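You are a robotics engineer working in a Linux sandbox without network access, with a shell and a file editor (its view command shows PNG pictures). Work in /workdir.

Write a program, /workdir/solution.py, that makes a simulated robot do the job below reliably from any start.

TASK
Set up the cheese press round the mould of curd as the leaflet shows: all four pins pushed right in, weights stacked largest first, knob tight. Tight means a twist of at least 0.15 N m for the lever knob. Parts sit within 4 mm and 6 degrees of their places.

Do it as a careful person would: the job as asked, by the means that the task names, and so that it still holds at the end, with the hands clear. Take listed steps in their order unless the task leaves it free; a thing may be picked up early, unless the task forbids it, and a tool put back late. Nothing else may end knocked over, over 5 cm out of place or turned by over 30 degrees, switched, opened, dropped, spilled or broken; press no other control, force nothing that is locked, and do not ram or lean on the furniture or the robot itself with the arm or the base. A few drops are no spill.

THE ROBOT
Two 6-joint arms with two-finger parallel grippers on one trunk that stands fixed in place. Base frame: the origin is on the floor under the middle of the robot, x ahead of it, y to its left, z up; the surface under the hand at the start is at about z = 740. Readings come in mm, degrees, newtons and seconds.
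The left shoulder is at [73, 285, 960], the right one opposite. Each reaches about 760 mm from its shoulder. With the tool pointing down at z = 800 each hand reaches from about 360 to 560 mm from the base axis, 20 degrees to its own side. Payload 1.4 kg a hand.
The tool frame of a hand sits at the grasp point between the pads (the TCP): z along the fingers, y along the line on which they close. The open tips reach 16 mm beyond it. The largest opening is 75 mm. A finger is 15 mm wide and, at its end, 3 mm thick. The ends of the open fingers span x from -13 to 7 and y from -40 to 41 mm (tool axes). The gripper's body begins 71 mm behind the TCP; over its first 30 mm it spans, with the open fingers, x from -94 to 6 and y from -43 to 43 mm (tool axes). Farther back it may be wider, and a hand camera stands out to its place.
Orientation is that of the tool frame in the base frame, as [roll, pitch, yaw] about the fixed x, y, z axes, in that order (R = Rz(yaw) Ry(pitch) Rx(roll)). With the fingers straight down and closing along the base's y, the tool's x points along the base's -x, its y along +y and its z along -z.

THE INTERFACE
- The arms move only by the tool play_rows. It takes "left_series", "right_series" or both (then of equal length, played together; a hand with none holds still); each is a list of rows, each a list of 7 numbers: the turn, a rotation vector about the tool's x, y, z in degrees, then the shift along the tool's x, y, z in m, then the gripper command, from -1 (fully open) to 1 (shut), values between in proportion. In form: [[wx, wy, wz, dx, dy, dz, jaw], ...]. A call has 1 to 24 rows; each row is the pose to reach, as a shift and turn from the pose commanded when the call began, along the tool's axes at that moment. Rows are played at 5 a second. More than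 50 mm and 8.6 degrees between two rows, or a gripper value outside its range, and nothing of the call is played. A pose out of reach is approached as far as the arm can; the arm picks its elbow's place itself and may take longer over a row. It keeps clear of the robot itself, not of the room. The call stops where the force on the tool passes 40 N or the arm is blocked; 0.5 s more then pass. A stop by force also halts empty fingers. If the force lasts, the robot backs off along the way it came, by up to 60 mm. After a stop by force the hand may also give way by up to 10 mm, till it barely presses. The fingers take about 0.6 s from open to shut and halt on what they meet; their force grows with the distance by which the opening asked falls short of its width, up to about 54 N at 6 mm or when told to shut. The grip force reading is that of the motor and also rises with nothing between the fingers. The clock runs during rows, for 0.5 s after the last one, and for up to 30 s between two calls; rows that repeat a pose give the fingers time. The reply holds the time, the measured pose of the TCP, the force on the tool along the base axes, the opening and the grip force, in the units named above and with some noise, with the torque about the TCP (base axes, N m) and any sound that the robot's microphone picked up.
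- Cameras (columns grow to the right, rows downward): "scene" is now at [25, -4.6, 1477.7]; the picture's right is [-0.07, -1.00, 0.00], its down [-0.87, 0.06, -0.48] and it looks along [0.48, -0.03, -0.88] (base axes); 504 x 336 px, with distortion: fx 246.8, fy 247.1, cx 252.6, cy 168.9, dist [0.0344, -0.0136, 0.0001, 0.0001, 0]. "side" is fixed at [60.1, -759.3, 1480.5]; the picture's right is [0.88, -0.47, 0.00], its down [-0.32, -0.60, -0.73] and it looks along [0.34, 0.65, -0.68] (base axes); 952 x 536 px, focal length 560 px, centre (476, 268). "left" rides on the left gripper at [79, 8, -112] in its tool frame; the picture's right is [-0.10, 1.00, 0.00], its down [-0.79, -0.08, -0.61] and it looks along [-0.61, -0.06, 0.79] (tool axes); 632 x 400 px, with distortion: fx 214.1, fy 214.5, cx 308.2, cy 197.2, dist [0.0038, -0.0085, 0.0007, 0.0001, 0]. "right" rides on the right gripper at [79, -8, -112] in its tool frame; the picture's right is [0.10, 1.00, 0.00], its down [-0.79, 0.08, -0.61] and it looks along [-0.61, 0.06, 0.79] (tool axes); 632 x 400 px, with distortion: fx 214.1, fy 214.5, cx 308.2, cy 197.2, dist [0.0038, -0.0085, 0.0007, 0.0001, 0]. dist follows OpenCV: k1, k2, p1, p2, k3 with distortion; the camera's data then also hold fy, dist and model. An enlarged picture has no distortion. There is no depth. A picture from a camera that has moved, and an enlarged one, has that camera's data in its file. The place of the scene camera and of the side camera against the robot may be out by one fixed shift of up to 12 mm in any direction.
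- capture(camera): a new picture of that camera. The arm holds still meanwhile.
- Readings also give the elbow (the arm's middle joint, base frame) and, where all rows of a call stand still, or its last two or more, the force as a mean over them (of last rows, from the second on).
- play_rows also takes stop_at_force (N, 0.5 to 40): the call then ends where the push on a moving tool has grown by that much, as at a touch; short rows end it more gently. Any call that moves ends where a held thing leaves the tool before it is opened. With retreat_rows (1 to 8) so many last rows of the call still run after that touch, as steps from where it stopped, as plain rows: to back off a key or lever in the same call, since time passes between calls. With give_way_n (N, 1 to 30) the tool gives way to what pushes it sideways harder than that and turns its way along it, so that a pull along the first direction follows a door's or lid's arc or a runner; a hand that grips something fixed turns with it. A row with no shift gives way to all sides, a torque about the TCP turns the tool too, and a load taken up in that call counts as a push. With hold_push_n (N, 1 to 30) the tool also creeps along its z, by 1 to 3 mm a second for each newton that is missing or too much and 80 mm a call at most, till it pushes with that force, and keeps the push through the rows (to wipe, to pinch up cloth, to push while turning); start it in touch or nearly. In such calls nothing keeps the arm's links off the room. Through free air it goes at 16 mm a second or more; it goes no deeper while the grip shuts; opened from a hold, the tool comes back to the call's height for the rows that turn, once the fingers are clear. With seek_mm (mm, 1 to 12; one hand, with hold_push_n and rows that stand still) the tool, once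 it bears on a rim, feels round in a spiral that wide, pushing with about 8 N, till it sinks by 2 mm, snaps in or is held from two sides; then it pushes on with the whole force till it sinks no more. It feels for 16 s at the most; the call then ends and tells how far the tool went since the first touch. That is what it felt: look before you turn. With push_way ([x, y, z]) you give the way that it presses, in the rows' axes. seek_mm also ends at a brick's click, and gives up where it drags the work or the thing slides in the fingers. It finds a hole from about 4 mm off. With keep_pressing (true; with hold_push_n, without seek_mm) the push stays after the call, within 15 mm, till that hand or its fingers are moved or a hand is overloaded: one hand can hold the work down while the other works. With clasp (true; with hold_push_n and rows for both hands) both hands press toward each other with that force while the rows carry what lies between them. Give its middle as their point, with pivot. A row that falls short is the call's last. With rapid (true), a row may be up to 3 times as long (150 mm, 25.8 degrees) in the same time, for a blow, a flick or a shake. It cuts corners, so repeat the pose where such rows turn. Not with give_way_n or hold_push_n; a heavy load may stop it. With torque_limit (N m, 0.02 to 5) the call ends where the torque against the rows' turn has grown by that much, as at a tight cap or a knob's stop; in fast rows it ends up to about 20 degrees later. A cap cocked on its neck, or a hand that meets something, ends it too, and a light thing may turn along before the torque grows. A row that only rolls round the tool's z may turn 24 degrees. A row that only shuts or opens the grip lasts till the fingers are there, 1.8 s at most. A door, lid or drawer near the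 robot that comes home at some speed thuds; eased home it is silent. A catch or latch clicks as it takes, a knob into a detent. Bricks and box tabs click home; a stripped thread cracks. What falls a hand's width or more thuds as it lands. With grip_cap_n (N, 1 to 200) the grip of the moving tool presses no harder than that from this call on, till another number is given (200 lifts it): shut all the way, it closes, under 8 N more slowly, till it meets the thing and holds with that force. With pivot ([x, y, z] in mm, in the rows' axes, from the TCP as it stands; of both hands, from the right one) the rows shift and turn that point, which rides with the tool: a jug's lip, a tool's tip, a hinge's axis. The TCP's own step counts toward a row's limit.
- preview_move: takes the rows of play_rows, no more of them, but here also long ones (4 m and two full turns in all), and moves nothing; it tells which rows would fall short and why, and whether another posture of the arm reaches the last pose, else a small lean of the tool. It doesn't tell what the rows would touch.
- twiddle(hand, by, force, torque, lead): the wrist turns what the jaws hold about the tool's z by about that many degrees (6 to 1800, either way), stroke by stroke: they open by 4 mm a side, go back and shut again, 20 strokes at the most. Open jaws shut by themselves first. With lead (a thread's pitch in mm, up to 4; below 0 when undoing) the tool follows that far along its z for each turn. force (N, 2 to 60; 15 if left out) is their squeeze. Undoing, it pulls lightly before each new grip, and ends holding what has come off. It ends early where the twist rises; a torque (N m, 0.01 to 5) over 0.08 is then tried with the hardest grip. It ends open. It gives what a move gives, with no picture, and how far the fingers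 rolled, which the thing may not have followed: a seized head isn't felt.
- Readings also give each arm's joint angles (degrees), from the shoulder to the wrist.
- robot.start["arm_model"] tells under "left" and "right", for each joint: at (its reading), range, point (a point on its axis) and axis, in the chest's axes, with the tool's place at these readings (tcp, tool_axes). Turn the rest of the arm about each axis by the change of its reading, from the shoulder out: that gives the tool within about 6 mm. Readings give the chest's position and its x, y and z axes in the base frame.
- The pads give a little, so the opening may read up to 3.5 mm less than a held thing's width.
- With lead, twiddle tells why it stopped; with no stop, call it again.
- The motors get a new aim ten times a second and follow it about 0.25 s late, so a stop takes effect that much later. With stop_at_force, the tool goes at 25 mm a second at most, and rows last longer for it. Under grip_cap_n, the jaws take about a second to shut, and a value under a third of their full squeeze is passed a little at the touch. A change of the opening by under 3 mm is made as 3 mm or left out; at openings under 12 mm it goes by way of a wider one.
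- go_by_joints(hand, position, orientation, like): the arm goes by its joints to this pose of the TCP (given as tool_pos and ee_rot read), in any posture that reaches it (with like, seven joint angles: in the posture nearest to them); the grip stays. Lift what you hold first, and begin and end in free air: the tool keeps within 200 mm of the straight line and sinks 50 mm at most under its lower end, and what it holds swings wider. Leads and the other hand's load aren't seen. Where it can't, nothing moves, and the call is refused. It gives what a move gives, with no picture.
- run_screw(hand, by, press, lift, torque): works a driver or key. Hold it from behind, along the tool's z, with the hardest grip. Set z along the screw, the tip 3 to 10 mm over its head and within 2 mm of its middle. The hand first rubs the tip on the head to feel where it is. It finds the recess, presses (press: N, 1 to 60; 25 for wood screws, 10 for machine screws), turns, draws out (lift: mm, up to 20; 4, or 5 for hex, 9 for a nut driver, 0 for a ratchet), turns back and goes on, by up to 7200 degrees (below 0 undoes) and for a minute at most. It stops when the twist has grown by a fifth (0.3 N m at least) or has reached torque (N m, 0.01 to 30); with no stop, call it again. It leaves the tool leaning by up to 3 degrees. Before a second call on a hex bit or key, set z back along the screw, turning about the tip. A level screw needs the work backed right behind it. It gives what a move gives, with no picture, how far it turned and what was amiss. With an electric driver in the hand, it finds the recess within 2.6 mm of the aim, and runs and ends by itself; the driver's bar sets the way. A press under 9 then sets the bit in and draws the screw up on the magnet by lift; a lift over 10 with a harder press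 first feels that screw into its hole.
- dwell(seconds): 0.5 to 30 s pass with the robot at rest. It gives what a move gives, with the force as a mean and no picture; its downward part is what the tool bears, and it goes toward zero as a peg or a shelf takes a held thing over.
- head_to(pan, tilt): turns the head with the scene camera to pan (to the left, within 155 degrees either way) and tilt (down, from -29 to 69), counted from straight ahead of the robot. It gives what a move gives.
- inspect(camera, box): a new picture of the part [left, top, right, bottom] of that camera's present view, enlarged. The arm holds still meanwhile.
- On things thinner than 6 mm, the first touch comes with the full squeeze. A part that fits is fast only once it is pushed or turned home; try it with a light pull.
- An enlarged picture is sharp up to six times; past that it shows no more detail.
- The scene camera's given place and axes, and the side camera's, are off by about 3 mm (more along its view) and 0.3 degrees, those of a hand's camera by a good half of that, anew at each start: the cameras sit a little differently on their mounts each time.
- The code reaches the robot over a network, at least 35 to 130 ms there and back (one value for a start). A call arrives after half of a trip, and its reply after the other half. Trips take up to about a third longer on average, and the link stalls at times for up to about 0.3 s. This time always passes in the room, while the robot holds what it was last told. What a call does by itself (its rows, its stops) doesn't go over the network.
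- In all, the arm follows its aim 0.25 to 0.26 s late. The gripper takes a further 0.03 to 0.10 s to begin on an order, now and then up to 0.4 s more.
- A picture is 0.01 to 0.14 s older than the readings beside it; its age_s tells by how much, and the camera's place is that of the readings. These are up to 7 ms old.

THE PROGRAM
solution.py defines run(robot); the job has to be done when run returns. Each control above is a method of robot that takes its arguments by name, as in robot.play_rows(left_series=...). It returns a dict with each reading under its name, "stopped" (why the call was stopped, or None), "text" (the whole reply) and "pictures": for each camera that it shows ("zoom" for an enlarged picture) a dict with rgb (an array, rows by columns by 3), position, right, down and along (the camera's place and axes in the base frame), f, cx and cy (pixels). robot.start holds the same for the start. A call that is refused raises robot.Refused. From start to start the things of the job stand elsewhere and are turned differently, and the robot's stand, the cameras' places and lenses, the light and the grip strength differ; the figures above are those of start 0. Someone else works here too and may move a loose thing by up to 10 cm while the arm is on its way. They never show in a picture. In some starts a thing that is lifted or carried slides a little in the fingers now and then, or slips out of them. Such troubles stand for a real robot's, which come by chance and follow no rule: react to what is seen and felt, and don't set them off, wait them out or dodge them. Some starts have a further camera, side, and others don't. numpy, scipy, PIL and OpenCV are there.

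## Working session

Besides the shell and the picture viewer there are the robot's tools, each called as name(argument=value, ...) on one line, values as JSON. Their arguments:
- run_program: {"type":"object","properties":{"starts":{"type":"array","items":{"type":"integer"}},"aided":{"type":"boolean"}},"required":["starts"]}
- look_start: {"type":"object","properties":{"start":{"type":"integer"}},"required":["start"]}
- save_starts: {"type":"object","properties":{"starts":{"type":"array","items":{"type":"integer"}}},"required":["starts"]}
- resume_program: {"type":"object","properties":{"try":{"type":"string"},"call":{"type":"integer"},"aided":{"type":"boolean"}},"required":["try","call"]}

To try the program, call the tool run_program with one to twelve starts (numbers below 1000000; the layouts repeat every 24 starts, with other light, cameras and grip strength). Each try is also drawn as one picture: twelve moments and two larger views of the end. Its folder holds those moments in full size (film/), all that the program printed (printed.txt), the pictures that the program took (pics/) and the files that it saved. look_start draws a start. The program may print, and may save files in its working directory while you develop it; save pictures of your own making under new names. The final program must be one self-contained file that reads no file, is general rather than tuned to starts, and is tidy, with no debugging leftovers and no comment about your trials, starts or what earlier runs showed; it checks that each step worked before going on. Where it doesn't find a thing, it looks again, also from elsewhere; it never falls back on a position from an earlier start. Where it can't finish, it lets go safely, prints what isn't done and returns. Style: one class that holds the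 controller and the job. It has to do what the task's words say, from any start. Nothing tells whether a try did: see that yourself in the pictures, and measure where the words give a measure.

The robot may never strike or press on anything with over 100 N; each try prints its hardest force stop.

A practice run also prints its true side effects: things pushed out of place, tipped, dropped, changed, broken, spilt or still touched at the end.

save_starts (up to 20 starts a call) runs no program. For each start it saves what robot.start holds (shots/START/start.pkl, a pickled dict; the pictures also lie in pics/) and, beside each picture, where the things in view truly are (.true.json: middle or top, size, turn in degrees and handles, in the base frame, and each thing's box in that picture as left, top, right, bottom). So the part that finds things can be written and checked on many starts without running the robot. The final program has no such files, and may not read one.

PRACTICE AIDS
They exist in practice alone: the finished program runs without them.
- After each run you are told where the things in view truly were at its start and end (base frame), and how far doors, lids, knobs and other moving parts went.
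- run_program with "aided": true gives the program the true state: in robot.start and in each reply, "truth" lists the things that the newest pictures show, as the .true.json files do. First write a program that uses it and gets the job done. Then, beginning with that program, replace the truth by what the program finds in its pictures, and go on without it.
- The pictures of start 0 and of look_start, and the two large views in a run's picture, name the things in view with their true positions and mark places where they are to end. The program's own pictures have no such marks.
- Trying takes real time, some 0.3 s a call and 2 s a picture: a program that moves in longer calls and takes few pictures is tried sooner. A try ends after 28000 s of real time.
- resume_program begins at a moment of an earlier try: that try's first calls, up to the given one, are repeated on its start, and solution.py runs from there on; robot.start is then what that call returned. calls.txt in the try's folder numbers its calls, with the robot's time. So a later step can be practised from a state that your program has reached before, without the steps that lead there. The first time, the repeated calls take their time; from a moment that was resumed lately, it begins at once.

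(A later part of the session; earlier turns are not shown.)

```bash
cd /workdir; ls; wc -l src/*.py; cat src/a_geom.py src/b_parts.py
```

```text
D.pkl
S.pkl
S2.pkl
all.sh
an1.py
ba.py
build.py
bv.py
d1.py
d2.py
d3.py
d4.py
d5.py
d6.py
d7.py
dev.py
dims.py
e.py
fake.py
jl.py
kin.py
leaf.pkl
lg.sh
lib.py
meas.py
mem.txt
mk.sh
mont.py
o1.txt
o2.txt
ov.sh
pics
res.pkl
runs
shots
show.py
solution.py
src
start0
sub.py
t1.py
t10.py
t11.py
t12.py
t13.py
t14.py
t15.py
t16.py
t17.py
t18.py
t19.py
t2.py
t20.py
t21.py
t22.py
t23.py
t24.py
t25.py
t26.py
t27.py
t28.py
t29.py
t3.py
t30.py
t31.py
t4.py
t5.py
t6.py
t7.py
t8.py
t9.py
truths.txt
v
   234 src/a_geom.py
    86 src/b_parts.py
   204 src/c_vision.py
   117 src/d_arm.py
   400 src/e_plan.py
   151 src/f_search.py
   317 src/g_control.py
   458 src/h_job.py
  1967 total
"""Sets up a lever cheese press with two soft arms.

The parts are known by their shapes. Their outlines are fitted to the pictures of the head's camera to lay
out the table, and to those of the hands' cameras to tell where a hand and what it holds truly are.
Lengths are in mm, poses are 4 x 4 matrices in the base frame, angles are in degrees unless said otherwise.
"""
import itertools
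from types import SimpleNamespace as Record

import cv2
import numpy as np
from scipy.ndimage import distance_transform_edt
from scipy.sparse.csgraph import dijkstra
from scipy.spatial import ConvexHull
from scipy.spatial.transform import Rotation

X, Y, Z = np.eye(3)
TABLE = 740.0
Trouble = type("Trouble", (Exception,), {"__doc__": "A step went wrong and has to be taken up anew."})


# ---------------------------------------------------------------------------------------------- poses

def unit(v):
    return v / (np.linalg.norm(v, axis=-1, keepdims=True) + 1e-12)


def turn(vector):
    """The matrix of a rotation vector given in degrees."""
    return cv2.Rodrigues(np.radians(np.asarray(vector, float)))[0]


def turn_of(matrix):
    return Rotation.from_matrix(matrix[:3, :3]).as_rotvec(degrees=True)


def pose(position=(0, 0, 0), rotation=None):
    result = np.eye(4)
    result[:3, 3] = position
    if rotation is not None:
        result[:3, :3] = rotation
    return result


def upright(position, yaw=0.0):
    return pose(position, turn(Z * yaw))


def inverse(a):
    return pose(-a[:3, :3].T @ a[:3, 3], a[:3, :3].T)


def carry(a, points):
    return np.asarray(points, float) @ a[:3, :3].T + a[:3, 3]


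def shifted(a, by):
    return pose(a[:3, 3] + by, a[:3, :3])


def about(centre, vector):
    """The motion that turns by a rotation vector about a point."""
    rotation = turn(vector)
    return pose(centre - rotation @ centre, rotation)


def between(a, b, share):
    return pose(a[:3, 3] + share * (b[:3, 3] - a[:3, 3]), turn(share * turn_of(b @ inverse(a))) @ a[:3, :3])


def apart(a, b):
    """The distance and the angle between two poses."""
    return np.linalg.norm(a[:3, 3] - b[:3, 3]), np.linalg.norm(turn_of(a @ inverse(b)))


def bearing(vector):
    return np.degrees(np.arctan2(vector[1], vector[0]))


def wrap(angle, period=360.0):
    return (angle + period / 2) % period - period / 2


def angle_between(a, b):
    return np.degrees(np.arccos(np.clip(unit(a) @ unit(b), -1, 1)))


# --------------------------------------------------------------------------------------------- shapes

# Colours are given against the table's: brightness, red over blue and green over both, in logarithms.
COLOURS = dict(table=(0, 0, 0), room=(0.2, 0.4, 0.03), wood=(0, 0.6, 0.04), brown=(-0.3, 0.57, -0.14),
               white=(0, 0.35, 0), steel=(0.15, 0.17, -0.03), curd=(0.1, 0.55, 0.08), black=(-0.45, 0.06, -0.05),
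               red=(-0.2, 0.7, -0.42), green=(-0.2, 0.04, 0.33), yellow=(0.12, 0.62, 0.16),
               shiny=(0.15, 0.17, -0.03))
COLOUR = {name: index for index, name in enumerate(COLOURS)}


def hull(corners, colour="black"):
    planes = np.unique(ConvexHull(corners).equations.round(6), axis=0)
    return Record(planes=planes, corners=np.asarray(corners, float), colour=COLOUR[colour], straight=False, rounded=0)


def block(x, y, z, colour="black", rounded=0.0):
    """A box by its spans; a single number is a width about zero."""
    spans = [sorted(s) if np.ndim(s) else [-s / 2, s / 2] for s in (x, y, z)]
    planes = np.array([[*(sign * axis), -sign * span[sign > 0]]
                       for axis, span in zip(np.eye(3), spans) for sign in (-1, 1)])
    return Record(planes=planes, corners=np.array(list(itertools.product(*spans)), float),
                  colour=COLOUR[colour], straight=True, rounded=rounded)


def rod(radius, span, colour="black", at=(0, 0, 0), axis=Z, rounded=(0, 0)):
    """A cylinder along an axis through a point; the rims of its two ends may be rounded."""
    side = Y if axis[0] else X
    frame = pose(at, np.c_[side, np.cross(axis, side), axis])
    corners = carry(frame, list(itertools.product((-radius, radius), (-radius, radius), span)))
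    return Record(planes=None, radius=radius, span=span, frame=frame, back=inverse(frame), rounded=rounded,
                  corners=corners, colour=COLOUR[colour])


def piece_distance(piece, points):
    if piece.planes is not None:
        over = piece.planes[:, :3] @ points.T + piece.planes[:, 3:]
        if not piece.straight:
            return over.max(0)
    else:
        x, y, z = piece.back[:3, :3] @ points.T + piece.back[:3, 3:]
        over = np.array([np.sqrt(x * x + y * y) - piece.radius, np.maximum(piece.span[0] - z, z - piece.span[1])])
    return np.sqrt((np.maximum(over, 0) ** 2).sum(0)) + np.minimum(over.max(0), 0)


def distance(form, points):
    """The signed distance of points from a shape, in the shape's own axes."""
    result = np.min([piece_distance(piece, points) for piece in form.pieces], axis=0)
    for cut in form.cuts:
        result = np.maximum(result, -piece_distance(cut, points))
    return result


def piece_crossing(piece, origin, rays):
    """Where rays enter and leave a convex piece; they miss it where entering comes later."""
    if piece.planes is not None:
        rate = piece.planes[:, :3] @ rays.T + 1e-12
        at = -(piece.planes @ np.r_[origin, 1])[:, None] / rate
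        return np.where(rate < 0, at, -np.inf).max(0), np.where(rate > 0, at, np.inf).min(0)
    start, way = carry(piece.back, origin), piece.back[:3, :3] @ rays.T + 1e-12
    square, along = (way[:2] ** 2).sum(0), start[:2] @ way[:2]
    gap = along ** 2 - square * (start[:2] @ start[:2] - piece.radius ** 2)
    root = np.sqrt(np.maximum(gap, 0))
    ends = (np.array(piece.span)[:, None] - start[2]) / way[2]
    enter, leave = np.maximum((-along - root) / square, ends.min(0)), np.minimum((root - along) / square, ends.max(0))
    return np.where(gap > 0, enter, np.inf), leave


def cast(things, origin, rays):
    """How far each unit ray goes, and the colour that it meets."""
    reach = np.where(rays[:, 2] < -0.05, (TABLE - origin[2]) / np.minimum(rays[:, 2], -0.05), 1e4)
    colour = np.where(reach < 1e4, COLOUR["table"], COLOUR["room"])
    reach = np.full(len(rays), 1e4)
    for thing in things:
        form, start, way = thing.form, carry(inverse(thing.pose), origin), rays @ thing.pose[:3, :3]
        toward = form.centre - start
        near = np.flatnonzero(toward @ toward - (way @ toward) ** 2 < form.radius ** 2)
        if not len(near):
            continue
        way = way[near]
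        gaps = [piece_crossing(cut, start, way) for cut in form.cuts]
        for piece in form.pieces:
            enter, leave = piece_crossing(piece, start, way)
            for gap_in, gap_out in gaps:
                enter = np.where((gap_in <= enter) & (enter < gap_out), gap_out, enter)
            first = (enter < leave) & (enter > 0) & (enter < reach[near])
            reach[near[first]], colour[near[first]] = enter[first], piece.colour
    return reach, colour


def steps(low, high, spacing):
    count = max(1, round((high - low) / spacing))
    return low + (np.arange(count) + 0.5) * (high - low) / count


def piece_edges(piece, spacing):
    """Points on a piece's edges, each with the edge's direction, its two faces' normals and its rounding."""
    rows = []
    if piece.planes is None:
        axes = piece.frame[:3, :3]
        for end, rounded, face in zip(piece.span, piece.rounded, (-Z, Z)):
            for angle in steps(0, 2 * np.pi, min(spacing / piece.radius, 0.3)):
                out = np.array([np.cos(angle), np.sin(angle), 0])
                rows.append(np.r_[carry(piece.frame, out * piece.radius + Z * end), axes @ np.cross(Z, out),
                                  axes @ out, axes @ face, rounded])
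    else:
        touching = np.abs(piece.corners @ piece.planes[:, :3].T + piece.planes[:, 3]) < 1e-2
        for i, j in itertools.combinations(range(len(piece.planes)), 2):
            ends, faces = piece.corners[touching[:, i] & touching[:, j]], piece.planes[[i, j], :3]
            if len(ends) == 2 and faces[0] @ faces[1] < 0.8:
                way, length = unit(ends[1] - ends[0]), np.linalg.norm(ends[1] - ends[0])
                rows += [np.r_[ends[0] + along * way, way, *faces, piece.rounded] for along in steps(0, length, spacing)]
    return np.array(rows, float).reshape(-1, 13)


def shape(pieces, cuts=(), rims=(), spacing=1.5):
    """A solid made of pieces less cuts, with points along its true edges; rims add only their edges."""
    form = Record(pieces=list(pieces), cuts=list(cuts), spacing=spacing)
    corners = np.vstack([piece.corners for piece in pieces])
    form.low, form.high = corners.min(0), corners.max(0)
    form.centre, form.radius = (form.low + form.high) / 2, np.linalg.norm(form.high - form.low) / 2
    rows = np.vstack([piece_edges(piece, spacing) for piece in [*pieces, *cuts, *rims]])
    filled = sum(distance(form, rows[:, :3] + 0.2 * (i * rows[:, 6:9] + j * rows[:, 9:12])) < 0
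                 for i in (-1, 1) for j in (-1, 1))
    rows[filled != 1, 12] = 0
    form.edges = rows[filled % 2 == 1]
    return form


def outline(form, eye):
    """A shape's edges as seen from the eye: points as if sharp, points as rounded, and directions."""
    sharp, tangent, rounded = form.edges[:, :3], form.edges[:, 3:6], form.edges[:, 12:]
    corner = form.edges[:, 6:9] + form.edges[:, 9:12]
    grazing = unit(np.cross(sharp - eye, tangent))
    lean = (grazing * corner).sum(1, keepdims=True)
    bulge = np.where(np.abs(lean) > 1, grazing * np.sign(lean), unit(corner))
    rows = [np.c_[sharp, sharp + rounded * (bulge - corner), tangent][((np.abs(lean) > 1) | (rounded < 2))[:, 0]]]
    for piece in form.pieces:
        if piece.planes is None:
            local, axes = carry(piece.back, eye), piece.frame[:3, :3]
            spread = np.arccos(min(piece.radius / (np.hypot(*local[:2]) + 1e-9), 1))
            heights = steps(piece.span[0] + piece.rounded[0], piece.span[1] - piece.rounded[1], form.spacing)
            for angle in np.arctan2(local[1], local[0]) + np.array([-spread, spread]):
                out = np.array([np.cos(angle), np.sin(angle), 0])
                line = carry(piece.frame, out * piece.radius + np.outer(heights, Z))
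                line = line[np.abs(distance(form, line + 0.2 * axes @ out) - 0.2) < 0.1]
                rows.append(np.c_[line, line, np.tile(axes[:, 2], (len(line), 1))])
    return np.split(np.vstack(rows), 3, axis=1)


# ---------------------------------------------------------------------------------------------- parts
# Each part has its origin in the middle of its underside. The frame's x runs toward the long end of its base,
# and its front, where the pins go in, faces its -y. A pin has its origin in its middle, and x toward its tip.

BASE_TOP, SHOULDER, POST_TOP = 30.0, 134.0, 220.0
POSTS, AXIS = (-115.0, 55.0), -30.0
HOLES = ((POSTS[0], 158.0), (POSTS[1], 158.0), (POSTS[0], 188.5), (POSTS[1], 206.8))
PIVOT, SPINDLE, LEVER_HEIGHT = -93.8, 141.2, 20.0
THREAD_START, THREAD_END = 75.0, 68.0  # the knob's underside above the lever's
WEIGHTS = dict(black=28.0, red=25.0, green=22.0, yellow=19.0)
FINGER = np.array([(-62, -84, 27), (-38, -38, 20), (-8, -16, 7.5), (16, -4, 2.5)])  # z, least x and thickness


def frame_shape():
    pieces, cuts, rims = [block(320, 150, (0, BASE_TOP), "wood", 3.0)], [], []
    for x, floor in zip(POSTS, (178, 167.5)):
        span = (x - 12, x + 12)
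        pieces += [block(span, 44, (BASE_TOP, SHOULDER), "wood", 1.2), block(span, 30, (SHOULDER, floor), "wood", 0.3)]
        pieces += [block(span, (9 * side, 15 * side), (floor, POST_TOP), "wood", 0.3) for side in (-1, 1)]
    pieces += [rod(4, (BASE_TOP, 36.4), "brown", (AXIS + i, j, 0), rounded=(0, 1.9))
               for i, j in itertools.product((-44.7, 44.7), repeat=2)]
    for x, z in HOLES:
        cuts.append(rod(4.7, (-30, 30), at=(x, 0, z), axis=Y))
        rims += [rod(4.7, (-half, half), at=(x, 0, z), axis=Y) for half in (9, 15)]
    return shape(pieces, cuts, rims, spacing=2.0)


def cup_shape(radius, height, floor, colour):
    return shape([rod(radius, (0, height), colour)], [rod(radius - 3.2, (floor, 99))], [rod(radius - 3.2, (-9, height))])


def bar_shape():
    holes = [[rod(10.6, z)] + [block((x - 12.6, x + 12.6), 31.2, z) for x in (-85, 85)] for z in ((-9, 30), (0, 18))]
    return shape([block(220, 50, (0, 18), "brown", 0.3)], *holes)


def lever_shape():
    beam, end = (0, LEVER_HEIGHT), (SPINDLE, 0, 0)
    return shape([block((-157.5, -106.8), 30, (0, 36), "brown", 1.5), block((-106.8, SPINDLE), 16, beam, "brown", 1.0),
                  block((-81.2, -73.2), 26, beam, "brown", 1.0), rod(16, beam, "brown", end),
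                  rod(5, (LEVER_HEIGHT, 68), "steel", end), rod(4, (68, 82), "steel", end, rounded=(0, 0.7))],
                 *[[rod(4.6, (-half, half), at=(PIVOT, 0, 10), axis=Y)] for half in (20, 8)])


def knob_shape():
    lobes = [rod(5.05, (17, 29), at=turn(Z * angle) @ X * 11.65, rounded=(1, 1)) for angle in range(0, 360, 60)]
    return shape([rod(8.7, (0, 17)), rod(13.8, (17, 29), rounded=(1, 1)), *lobes], spacing=1.0)


def pin_shape():
    """The tip's edge is counted several times over, as it tells more than the long sides."""
    form = shape([rod(8, (-35, -21.5), "steel", axis=X, rounded=(0.9, 0.9)),
                  rod(4, (-21.5, 35), "shiny", axis=X, rounded=(0, 1.9))], spacing=1.0)
    form.edges = np.repeat(form.edges, np.where(form.edges[:, 0] > 30, 5, 1), axis=0)
    return form


SHAPES = dict(
    frame=frame_shape(), bar=bar_shape(), lever=lever_shape(), pin=pin_shape(), knob=knob_shape(),
    pan=cup_shape(58, 20, 4, "steel"), mould=cup_shape(42, 70, 40, "white"),
    follower=shape([rod(38, (0, 10), "wood", rounded=(1.4, 1.4)), rod(17, (10, 42), "wood")],
                   [rod(10.6, (32, 99))], [rod(10.6, (-9, 42))]),
    plunger=shape([rod(10, (0, 74), "wood", rounded=(1.7, 1.7))]),
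    rack=shape([block((-20, 34), 165, (0, 4), "wood")]),
    leaflet=shape([hull([(x, y, z) for y in (-210, 210) for x, z in ((0, 0), (140, 0), (140, 263))], "white")], spacing=6.0),
    unseen=shape([block((360, 900), 1600, (TABLE, 965))], spacing=500),
    robot=shape([block((-95, 168), 856, (780, 848)), rod(45, (840, 1500), at=(-45, 0, 0)),
                 *[rod(50, (840, 1010), at=(60, y, 0)) for y in (-300, 300)]], spacing=500),
    **{name: shape([rod(radius, (0, 12), name)], [rod(5.6, (-9, 20))], [rod(5.6, (0, 12))], spacing=1.0)
       for name, radius in WEIGHTS.items()})


RACK_PLACES = [pose((0, y, 9)) for y in (-62.3, -20.8, 20.8, 62.3)]
SHAPES["full rack"] = shape([block((-20, 34), 165, (0, 4), "wood")] + [
    rod(radius, span, "steel", place[:3, 3], X) for place in RACK_PLACES for radius, span in ((8, (-35, -21.5)), (4, (-21.5, 35)))])


def hand_shape(opening, spacing=50.0):
    """The fingers and the gripper's body in tool axes."""
    pieces = [block((-94, 6), 86, (-101, -71)), block((-94, 6), opening + 54, (-74, -62))]
    for side in (-1, 1):
        rings = [[(x, side * (opening / 2 + y), z) for x in (low, 6) for y in (0, thick)] for z, low, thick in FINGER]
        pieces += [hull(near + far) for near, far in zip(rings, rings[1:])]
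    return shape(pieces, spacing=spacing)
```

```bash
cd /workdir; cat src/g_control.py
```

```text
# ------------------------------------------------------------------------------------------ the robot

MASS = dict(frame=1.1, pan=0.12, mould=0.25, follower=0.05, bar=0.11, pin=0.04, plunger=0.02, lever=0.15, knob=0.03,
            black=0.22, red=0.17, green=0.13, yellow=0.1)
MASS_CENTRE = dict(frame=(-6, 0, 33), lever=(-12, 0, 12), pin=(-14, 0, 0))
ORDER = ("pan", "mould", "follower", "bar", "pin0", "pin1", "plunger", "lever", "pin2", "pin3", *WEIGHTS, "knob")
LEADS = dict(bar=[(-85, 0, 0), (85, 0, 0)], lever=[(PIVOT, 0, 0), (PIVOT + POSTS[1] - POSTS[0], 0, 0)], pin=[(35, 0, 0)])
PECKS = np.array([0.55 * np.sqrt(k) * np.array([np.cos(2.4 * k), np.sin(2.4 * k)]) for k in range(10)])
SEATED = dict(pin=(1.0, (4, 0.4, 0.4)), knob=((1, 1, 20), (1, 1, 3)))  # how a seated part may be turned and shifted
# The ways in which a held part may have moved: turns and shifts in tool axes, and how much better each has to fit.
SLIPS = ((0.5, 0.5, 0), (0.3, (4, 0.7, 4), 0.06), ((1, 7, 2), 0.3, 0.06), ((3.7, 9.7, 5.2), (6.7, 2.2, 6.7), 0.16))
HIDING = ("bar", "lever")  # parts that hide their seats from the hand that holds them
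ROOMS = (32.0, 18.0)  # the room to be left about a part that is laid down: as wished for, and at the least
GATE = 3.0  # how far before the rim of its seat a part is lined up
LEAST_RUN = np.array([0.5, 0.8, 0.8, 1, 1, 1])
SOFT_GRIP = 8.0  # the squeeze (N) that lets a pin swivel into line with its hole
TIGHT = 0.27  # the twist (N m) at which the knob is left
SURE = 0.85  # the score from which a search counts as a find
ATTEMPTS = 8
UNMODELLED = ("robot", "leaflet", "stranger", "unseen")


class CheesePress:
    """The controller of the two arms, and the job."""

    def __init__(self, robot):
        self.robot, start = robot, robot.start
        self.parts, self.fixtures = {}, [Record(kind="robot", form=SHAPES["robot"], pose=pose())]
        self.head, self.head_fault, self.table = None, pose(), None
        self.arms = [make_arm(name, start["arm_model"][name], np.array(start["chest position"]))
                     for name in ("left", "right")]
        for arm in self.arms:
            arm.command = self.read_pose(start, arm)
            arm.motor = arm.link = angles_for(arm, arm.command)
            arm.opening, arm.jaw, arm.held, arm.centre, arm.lens_shift = 75.0, -1.0, None, np.zeros(3), np.zeros(3)
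            self.calibrate_lens(arm, start["pictures"][arm.name], start)

    @property
    def things(self):
        return [part for part in self.parts.values() if part.pose is not None] + self.fixtures

    def others(self, *left_out):
        return [thing for thing in self.things if not any(thing is other for other in left_out)]

    # ---- moving an arm

    @staticmethod
    def read_pose(reply, arm):
        rotation = Rotation.from_euler("xyz", reply[f"{arm.name}_ee_rot"], degrees=True)
        return pose(reply[f"{arm.name}_tool_pos"], rotation.as_matrix())

    def note(self, reply, mover=None, path=()):
        """Takes in a reply's readings; the links follow the motors through the play along the mover's path."""
        for arm in self.arms:
            motor = angles_for(arm, self.read_pose(reply, arm))
            for angles in [*(path + motor - path[-1] if arm is mover else ()), motor]:
                arm.link = np.clip(arm.link, angles - PLAY, angles + PLAY)
            moved = np.linalg.norm(motor - arm.motor)
            kept = np.r_[np.full(6, np.exp(-moved / 30)), np.ones(15)]
            arm.faults.mean *= kept
            arm.faults.cov *= np.outer(kept, kept)
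            loosen(arm.faults, 0.2 * np.sqrt(1 - kept[:6] ** 2))
            arm.motor, arm.opening = motor, reply[f"{arm.name}_opening"]
            if arm.held:
                arm.held.pose = self.tool(arm) @ arm.in_hand
        for arm in self.arms:
            if arm.held and (arm.opening < 0.2 * arm.width or "left the tool" in str(reply["stopped"])):
                part, arm.held = arm.held, None
                part.lost = True
                self.load(arm)
                raise Trouble(f"the {part.kind} slipped out of the fingers")
        return reply

    @staticmethod
    def fault(arm, angles):
        return fault_rates(arm, angles, arm.drag.mean[12], arm.centre) @ arm.faults.mean

    def angles(self, arm):
        """Where the joints truly stand."""
        return arm.link + self.fault(arm, arm.link)

    def tool(self, arm):
        return tool_at(arm, self.angles(arm))

    def play(self, arm, commands, **limits):
        """Sends joint angles as rows, with more rows between them where a step would be too long."""
        tools, last, reply = [], arm.command, None
        for tool in tool_at(arm, np.clip(commands, arm.limits[:, 0] + 0.8, arm.limits[:, 1] - 0.8)):
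            length, angle = apart(last, tool)
            count = int(max(length / 48, angle / 8.3)) + 1
            tools += [between(last, tool, k / count) for k in range(1, count + 1)]
            last = tool
        for first in range(0, len(tools), 24):
            moves = [inverse(arm.command) @ tool for tool in tools[first:first + 24]]
            rows = [[*map(float, turn_of(move)), *map(float, move[:3, 3] / 1000), arm.jaw] for move in moves]
            reply = self.robot.play_rows(**{f"{arm.name}_series": rows}, **limits)
            arm.command = arm.command @ moves[-1]
            arm.command[:3, :3] = turn(turn_of(arm.command))
            if reply["stopped"]:
                arm.command = self.read_pose(reply, arm)
                break
            if "out of reach" in reply["text"]:
                self.pin_down(arm, reply)
                raise Trouble(f"the {arm.name} arm fell short")
        return reply

    def pin_down(self, arm, reply):
        """Makes the pose that an arm has got to its commanded one, after a call that ended at an unknown row."""
        arm.command = self.read_pose(reply, arm)
        try:
            reply = self.robot.go_by_joints(hand=arm.name, position=reply[f"{arm.name}_tool_pos"],
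                                            orientation=reply[f"{arm.name}_ee_rot"], like=reply[f"{arm.name}_joint angles"])
        except self.robot.Refused:
            loosen(arm.drag, FRICTION)
        self.note(reply)

    def drive(self, arm, path, push=None, free=True, **limits):
        """Follows true joint angles, leading each joint by its friction, play and sag; free moves refine those.

        A push is a force, or one for each step, that the tool is to exert on top of that, with its point of the tool.
        """
        if not np.isfinite(path).all():
            raise Trouble(f"the {arm.name} arm can't reach")
        links = path - self.fault(arm, path - self.fault(arm, path))
        link, way, motors, ways = arm.link, np.zeros(6), [], []
        for goal in links:
            moving = (np.abs(goal - link) > 0.04) | ((goal - link) * way > 0)
            link, way = np.where(moving, goal, link), np.where(moving, np.sign(goal - link), way)
            motors.append(np.where(way == 0, arm.motor, link + way * PLAY))
            ways.append(way)
        motors, ways = np.array(motors), np.array(ways)
        per_kg = torques(arm, path, 9.81 * Z, arm.centre) / STIFFNESS
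        commands = motors + arm.drag.mean[:6] + ways * arm.drag.mean[6:12] + per_kg * arm.drag.mean[12]
        if push is not None:
            commands += torques(arm, path, *push) / STIFFNESS
        travel = np.linalg.norm(motors[-1] - arm.motor)
        reply = self.play(arm, [*commands, commands[-1]], **limits)
        self.note(reply, None if reply["stopped"] else arm, motors)
        if free and reply["stopped"]:
            raise Trouble(f"the {arm.name} arm was {reply['stopped']}")
        loosen(arm.drag, np.r_[np.full(6, min(0.04 + 0.012 * travel, 0.35)), FRICTION * min(0.02 + 0.004 * travel, 0.12)])
        if free and way.any():
            rates = np.c_[np.eye(6), np.diag(way), per_kg[-1]][way != 0]
            miss, doubt = (motors[-1] - arm.motor)[way != 0], rates @ arm.drag.cov @ rates.T + 0.015 * np.eye(len(rates))
            gain = arm.drag.cov @ rates.T @ np.linalg.inv(doubt) * min(25 / (miss @ np.linalg.solve(doubt, miss) + 1e-6), 1)
            arm.drag.mean += gain @ miss
            arm.drag.cov -= gain @ rates @ arm.drag.cov
            arm.drag.mean[6:12] = np.clip(arm.drag.mean[6:12], 0.3 * FRICTION, 2.5 * FRICTION)
        return reply

    def slide(self, arm, tool, step=12.0, **how):
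        """Takes the tool straight to a pose, slowing down at the end."""
        path = line(arm, self.tool(arm), tool, step)
        last = path[-2] if len(path) > 1 else self.angles(arm)
        self.drive(arm, np.vstack([path[:-1], last + np.outer((0.6, 0.9, 1), path[-1] - last)]), **how)

    def back_off(self, arm, shift):
        """Shifts the tool as far along a straight line as the arm allows."""
        path = line(arm, self.tool(arm), shifted(self.tool(arm), shift))
        count = np.argmin(np.r_[leeway(arm, path) > min(2, leeway(arm, self.angles(arm))), False])
        if count:
            self.slide(arm, tool_at(arm, path[count - 1]))

    def withdraw(self, arm):
        """Backs the hand out of a tight place, along the roomiest of a few straight ways."""
        tool, spheres, things = self.tool(arm), self.spheres(arm), self.others(arm.held)
        shifts = [HOVER * unit(up * Z - back * tool[:3, 2]) for up, back in ((1, 0), (1, 1), (0, 1), (-0.7, 1))]
        paths = [line(arm, tool, shifted(tool, shift), 8) for shift in shifts]
        rooms = [room_for(arm, path, spheres, things).mean() if leeway(arm, path).min() > 0 else -99 for path in paths]
        self.back_off(arm, shifts[np.argmax(rooms)])

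    def run_up(self, arm, tool, way):
        """Comes to a pose along a way from a little farther back, so that friction holds each joint from a known side."""
        goal = angles_for(arm, tool)
        run = goal - angles_for(arm, shifted(tool, -14 * way))
        run = np.where(run < -0.1, -1, 1) * np.maximum(np.abs(run), LEAST_RUN)
        back = line(arm, self.tool(arm), tool_at(arm, goal - run))
        self.drive(arm, np.vstack([back, goal - np.outer((1, 0.88, 0.65, 0.42, 0.22, 0.08, 0), run)]))

    def approach(self, arm, tool, way, tolerance, points=(PAD,), tries=3):
        """Repeats the run-up till points of the tool come to their places; a miss along the way counts less."""
        for _ in range(tries):
            self.run_up(arm, tool, way)
            misses = carry(tool, points) - carry(self.tool(arm), points)
            if np.linalg.norm(misses - 0.7 * np.outer(misses @ way, way), axis=1).max() < tolerance:
                break

    def plunge(self, arm, shift):
        """Goes on slowly from a run-up, with every joint led as it is."""
        tool = self.tool(arm)
        path = line(arm, tool, shifted(tool, shift), 1.6) - self.angles(arm)
        self.note(self.play(arm, angles_for(arm, arm.command) + np.vstack([path, path[-1]])))

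    def spheres(self, arm, opening=None):
        rows = hand_spheres(arm, max(arm.opening, opening or 0))
        return np.vstack([rows, part_spheres(arm.held.form, arm.in_hand)]) if arm.held else rows

    def travel(self, arm, tool, opening=None):
        """Takes the tool to a pose along a free way, with empty jaws going to an opening meanwhile."""
        goal, spheres = angles_for(arm, tool), self.spheres(arm, opening)
        level = arm.in_hand[:3, 2] if arm.held and arm.held.kind == "mould" else None
        if leeway(arm, goal) < 1:
            raise Trouble(f"the {arm.name} arm can't reach")
        for seed in range(4):
            corners = route(arm, self.angles(arm), goal, spheres, self.others(arm.held), level, seed)
            if corners is not None:
                break
        else:
            raise Trouble(f"no free way for the {arm.name} arm")
        if opening:
            arm.jaw = 1 - opening / 37.5
        path = spread_out(arm, corners, 30 if arm.held else 38)
        path = np.vstack([path[0], path, path[-1], path[-1]])
        self.drive(arm, (path[:-2] + 2 * path[1:-1] + path[2:]) / 4)

    def rest(self, arm, rows=1, **limits):
        """Takes the lead off the joints, so that the arm stays where it is without pressing on anything."""
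        self.drive(arm, np.array([self.angles(arm)] * rows), free=False, **limits)

    def set_jaws(self, arm, opening, **limits):
        arm.jaw = 1 - min(opening, 75) / 37.5
        self.rest(arm, 5, **limits)

    @staticmethod
    def parked(arm):
        return arm.side * arm.motor[0] > 80 and tool_at(arm, arm.motor)[2, 3] > 950

    def park(self, arm):
        if not self.parked(arm):
            self.travel(arm, aim((60, arm.side * 560, 980), arm.side * 90, 10), 75)

    # ---- looking

    def calibrate_lens(self, arm, picture, reply):
        """Finds how far a hand's camera sits from where it is said to, from the open fingers in its picture."""
        view, tool = make_view(picture), self.read_pose(reply, arm)
        arm.lens = copy_at(view, inverse(tool) @ view.pose)
        fingers = Record(form=hand_shape(reply[f"{arm.name}_opening"] - 1.3, 1.0), pose=tool.copy())
        fingers.form.edges = fingers.form.edges[fingers.form.edges[:, 2] > -30]
        fit([view], [fingers], [freedom([fingers], tool[:3, 3], 0, 2)], rough=1, widths=(4, 2.5))
        if fingers.support > 0.4:
            arm.lens_shift = -carry(inverse(tool), fingers.pose[:3, 3])

    def hand_view(self, arm, points=None):
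        """A picture from a hand, enlarged round the points if any are given, placed where the hand truly is."""
        if points is None:
            view = make_view(self.robot.capture(camera=arm.name)["pictures"][arm.name])
        else:
            box = zoom_box(copy_at(arm.lens, self.tool(arm) @ arm.lens.pose), points, 0.25)
            view = make_view(self.robot.inspect(camera=arm.name, box=box)["pictures"]["zoom"])
        read = tool_at(arm, arm.motor)
        view.pose = self.tool(arm) @ pose(arm.lens_shift) @ inverse(read) @ view.pose
        return view

    def press_parts(self):
        return [part for part in self.parts.values() if part.mounted]

    def follow_slip(self, part, views, hand):
        """Moves the held part in the fingers if the pictures show it clearly better elsewhere."""
        best, around = Record(merit=-1), [hand, *self.others(part)]
        for turns, shifts, handicap in SLIPS[:2] if part.kind == "pin" and len(views) == 1 else SLIPS:
            handicap *= 1 if len(views) > 1 else 2
            if best.merit < 0.8 - handicap:
                trial = copy_at(part, part.pose)
                loose = freedom([trial], carry(hand.pose, PAD), turns, shifts, hand.pose[:3, :3])
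                fit(views[::-1], [trial], [loose], around, handicap > 0, (4, 2.5))
                trial.merit = trial.support - handicap
                best = trial if trial.merit > best.merit else best
        part.pose = best.pose

    def look(self, arm, focus=None, spots=(), seated=False, width=1.0):
        """Fits the hand, what it holds and the things about it to new pictures from that hand.

        The part in focus is searched for more widely, and in all directions if it has just been seated.
        Spots, each a set of points, ask for enlarged pictures; then only the press counts beside the held part.
        """
        views = [self.hand_view(arm)] + [self.hand_view(arm, points) for points in spots]
        loosen(arm.faults, np.full(6, 0.12))
        hand = Record(form=hand_shape(arm.opening), pose=self.tool(arm))
        before, press, held = hand.pose.copy(), self.press_parts(), [arm.held] * bool(arm.held)
        rates = joint_rates(arm, arm.link) @ fault_rates(arm, arm.link, arm.drag.mean[12], arm.centre)
        prior = rates @ arm.faults.cov @ rates.T
        modes = np.linalg.cholesky(prior)
        freedoms = [Record(members=[*views, hand, *held], centre=before[:3, 3], modes=modes)]
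        loose = [thing for thing in self.others(*press, *held) if (thing is focus if spots else thing.kind not in UNMODELLED)]
        if held:
            self.follow_slip(arm.held, views, hand)
        if focus:
            turns, shifts = (0, 0, min(300 / focus.form.radius, 8)), (3, 3, 0)
            if seated:
                turns, shifts = SEATED.get(focus.kind, (1.5, (1.5, 1.5, 3)))
            freedoms.append(freedom(press if focus.mounted and not seated else [focus], carry(focus.pose, focus.form.centre),
                                    width * np.array(turns), width * np.array(shifts),
                                    focus.pose[:3, :3] if seated else np.eye(3)))
        rough = len(freedoms)
        freedoms += [freedom(held, carry(before, PAD), 0.5, 0.5)] * len(held)
        freedoms += [freedom([thing], thing.pose[:3, 3], (0, 0, 0.4), (0.8, 0.8, 0)) for thing in loose if thing is not focus]
        freedoms += [freedom([part], part.pose[:3, 3], 0, (0.6, 0.6, 0)) for part in press[1:] if part is not focus]
        if press and not spots:
            freedoms.append(freedom(press, press[0].pose[:3, 3], (0, 0, 0.4), (0.8, 0.8, 0)))
        if held and spots and arm.held.kind in HIDING:
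            above = self.head_view(carry(arm.held.pose, list(itertools.product((-120, 120), (-30, 30), (-70, 30)))))
            fit([above], press, [freedom([above], before[:3, 3], 0.3, 4)], [hand, *held], 1, (6, 3))
            views.insert(0, above)
            freedoms.append(freedom([above], before[:3, 3], 0.3, 4))
        posterior = modes @ fit(views, press + held + loose, freedoms, [hand, self.fixtures[0]], rough, (6, 4, 2.5))[:6, :6] @ modes.T
        gain = arm.faults.cov @ rates.T @ np.linalg.inv(prior)
        for _ in range(3):
            now = self.tool(arm)
            arm.faults.mean += gain @ np.r_[turn_of(hand.pose @ inverse(now)), (hand.pose - now)[:3, 3]]
        arm.faults.cov -= gain @ (prior - posterior) @ gain.T
        if held:
            arm.in_hand = inverse(hand.pose) @ arm.held.pose
        return views, [hand]
```

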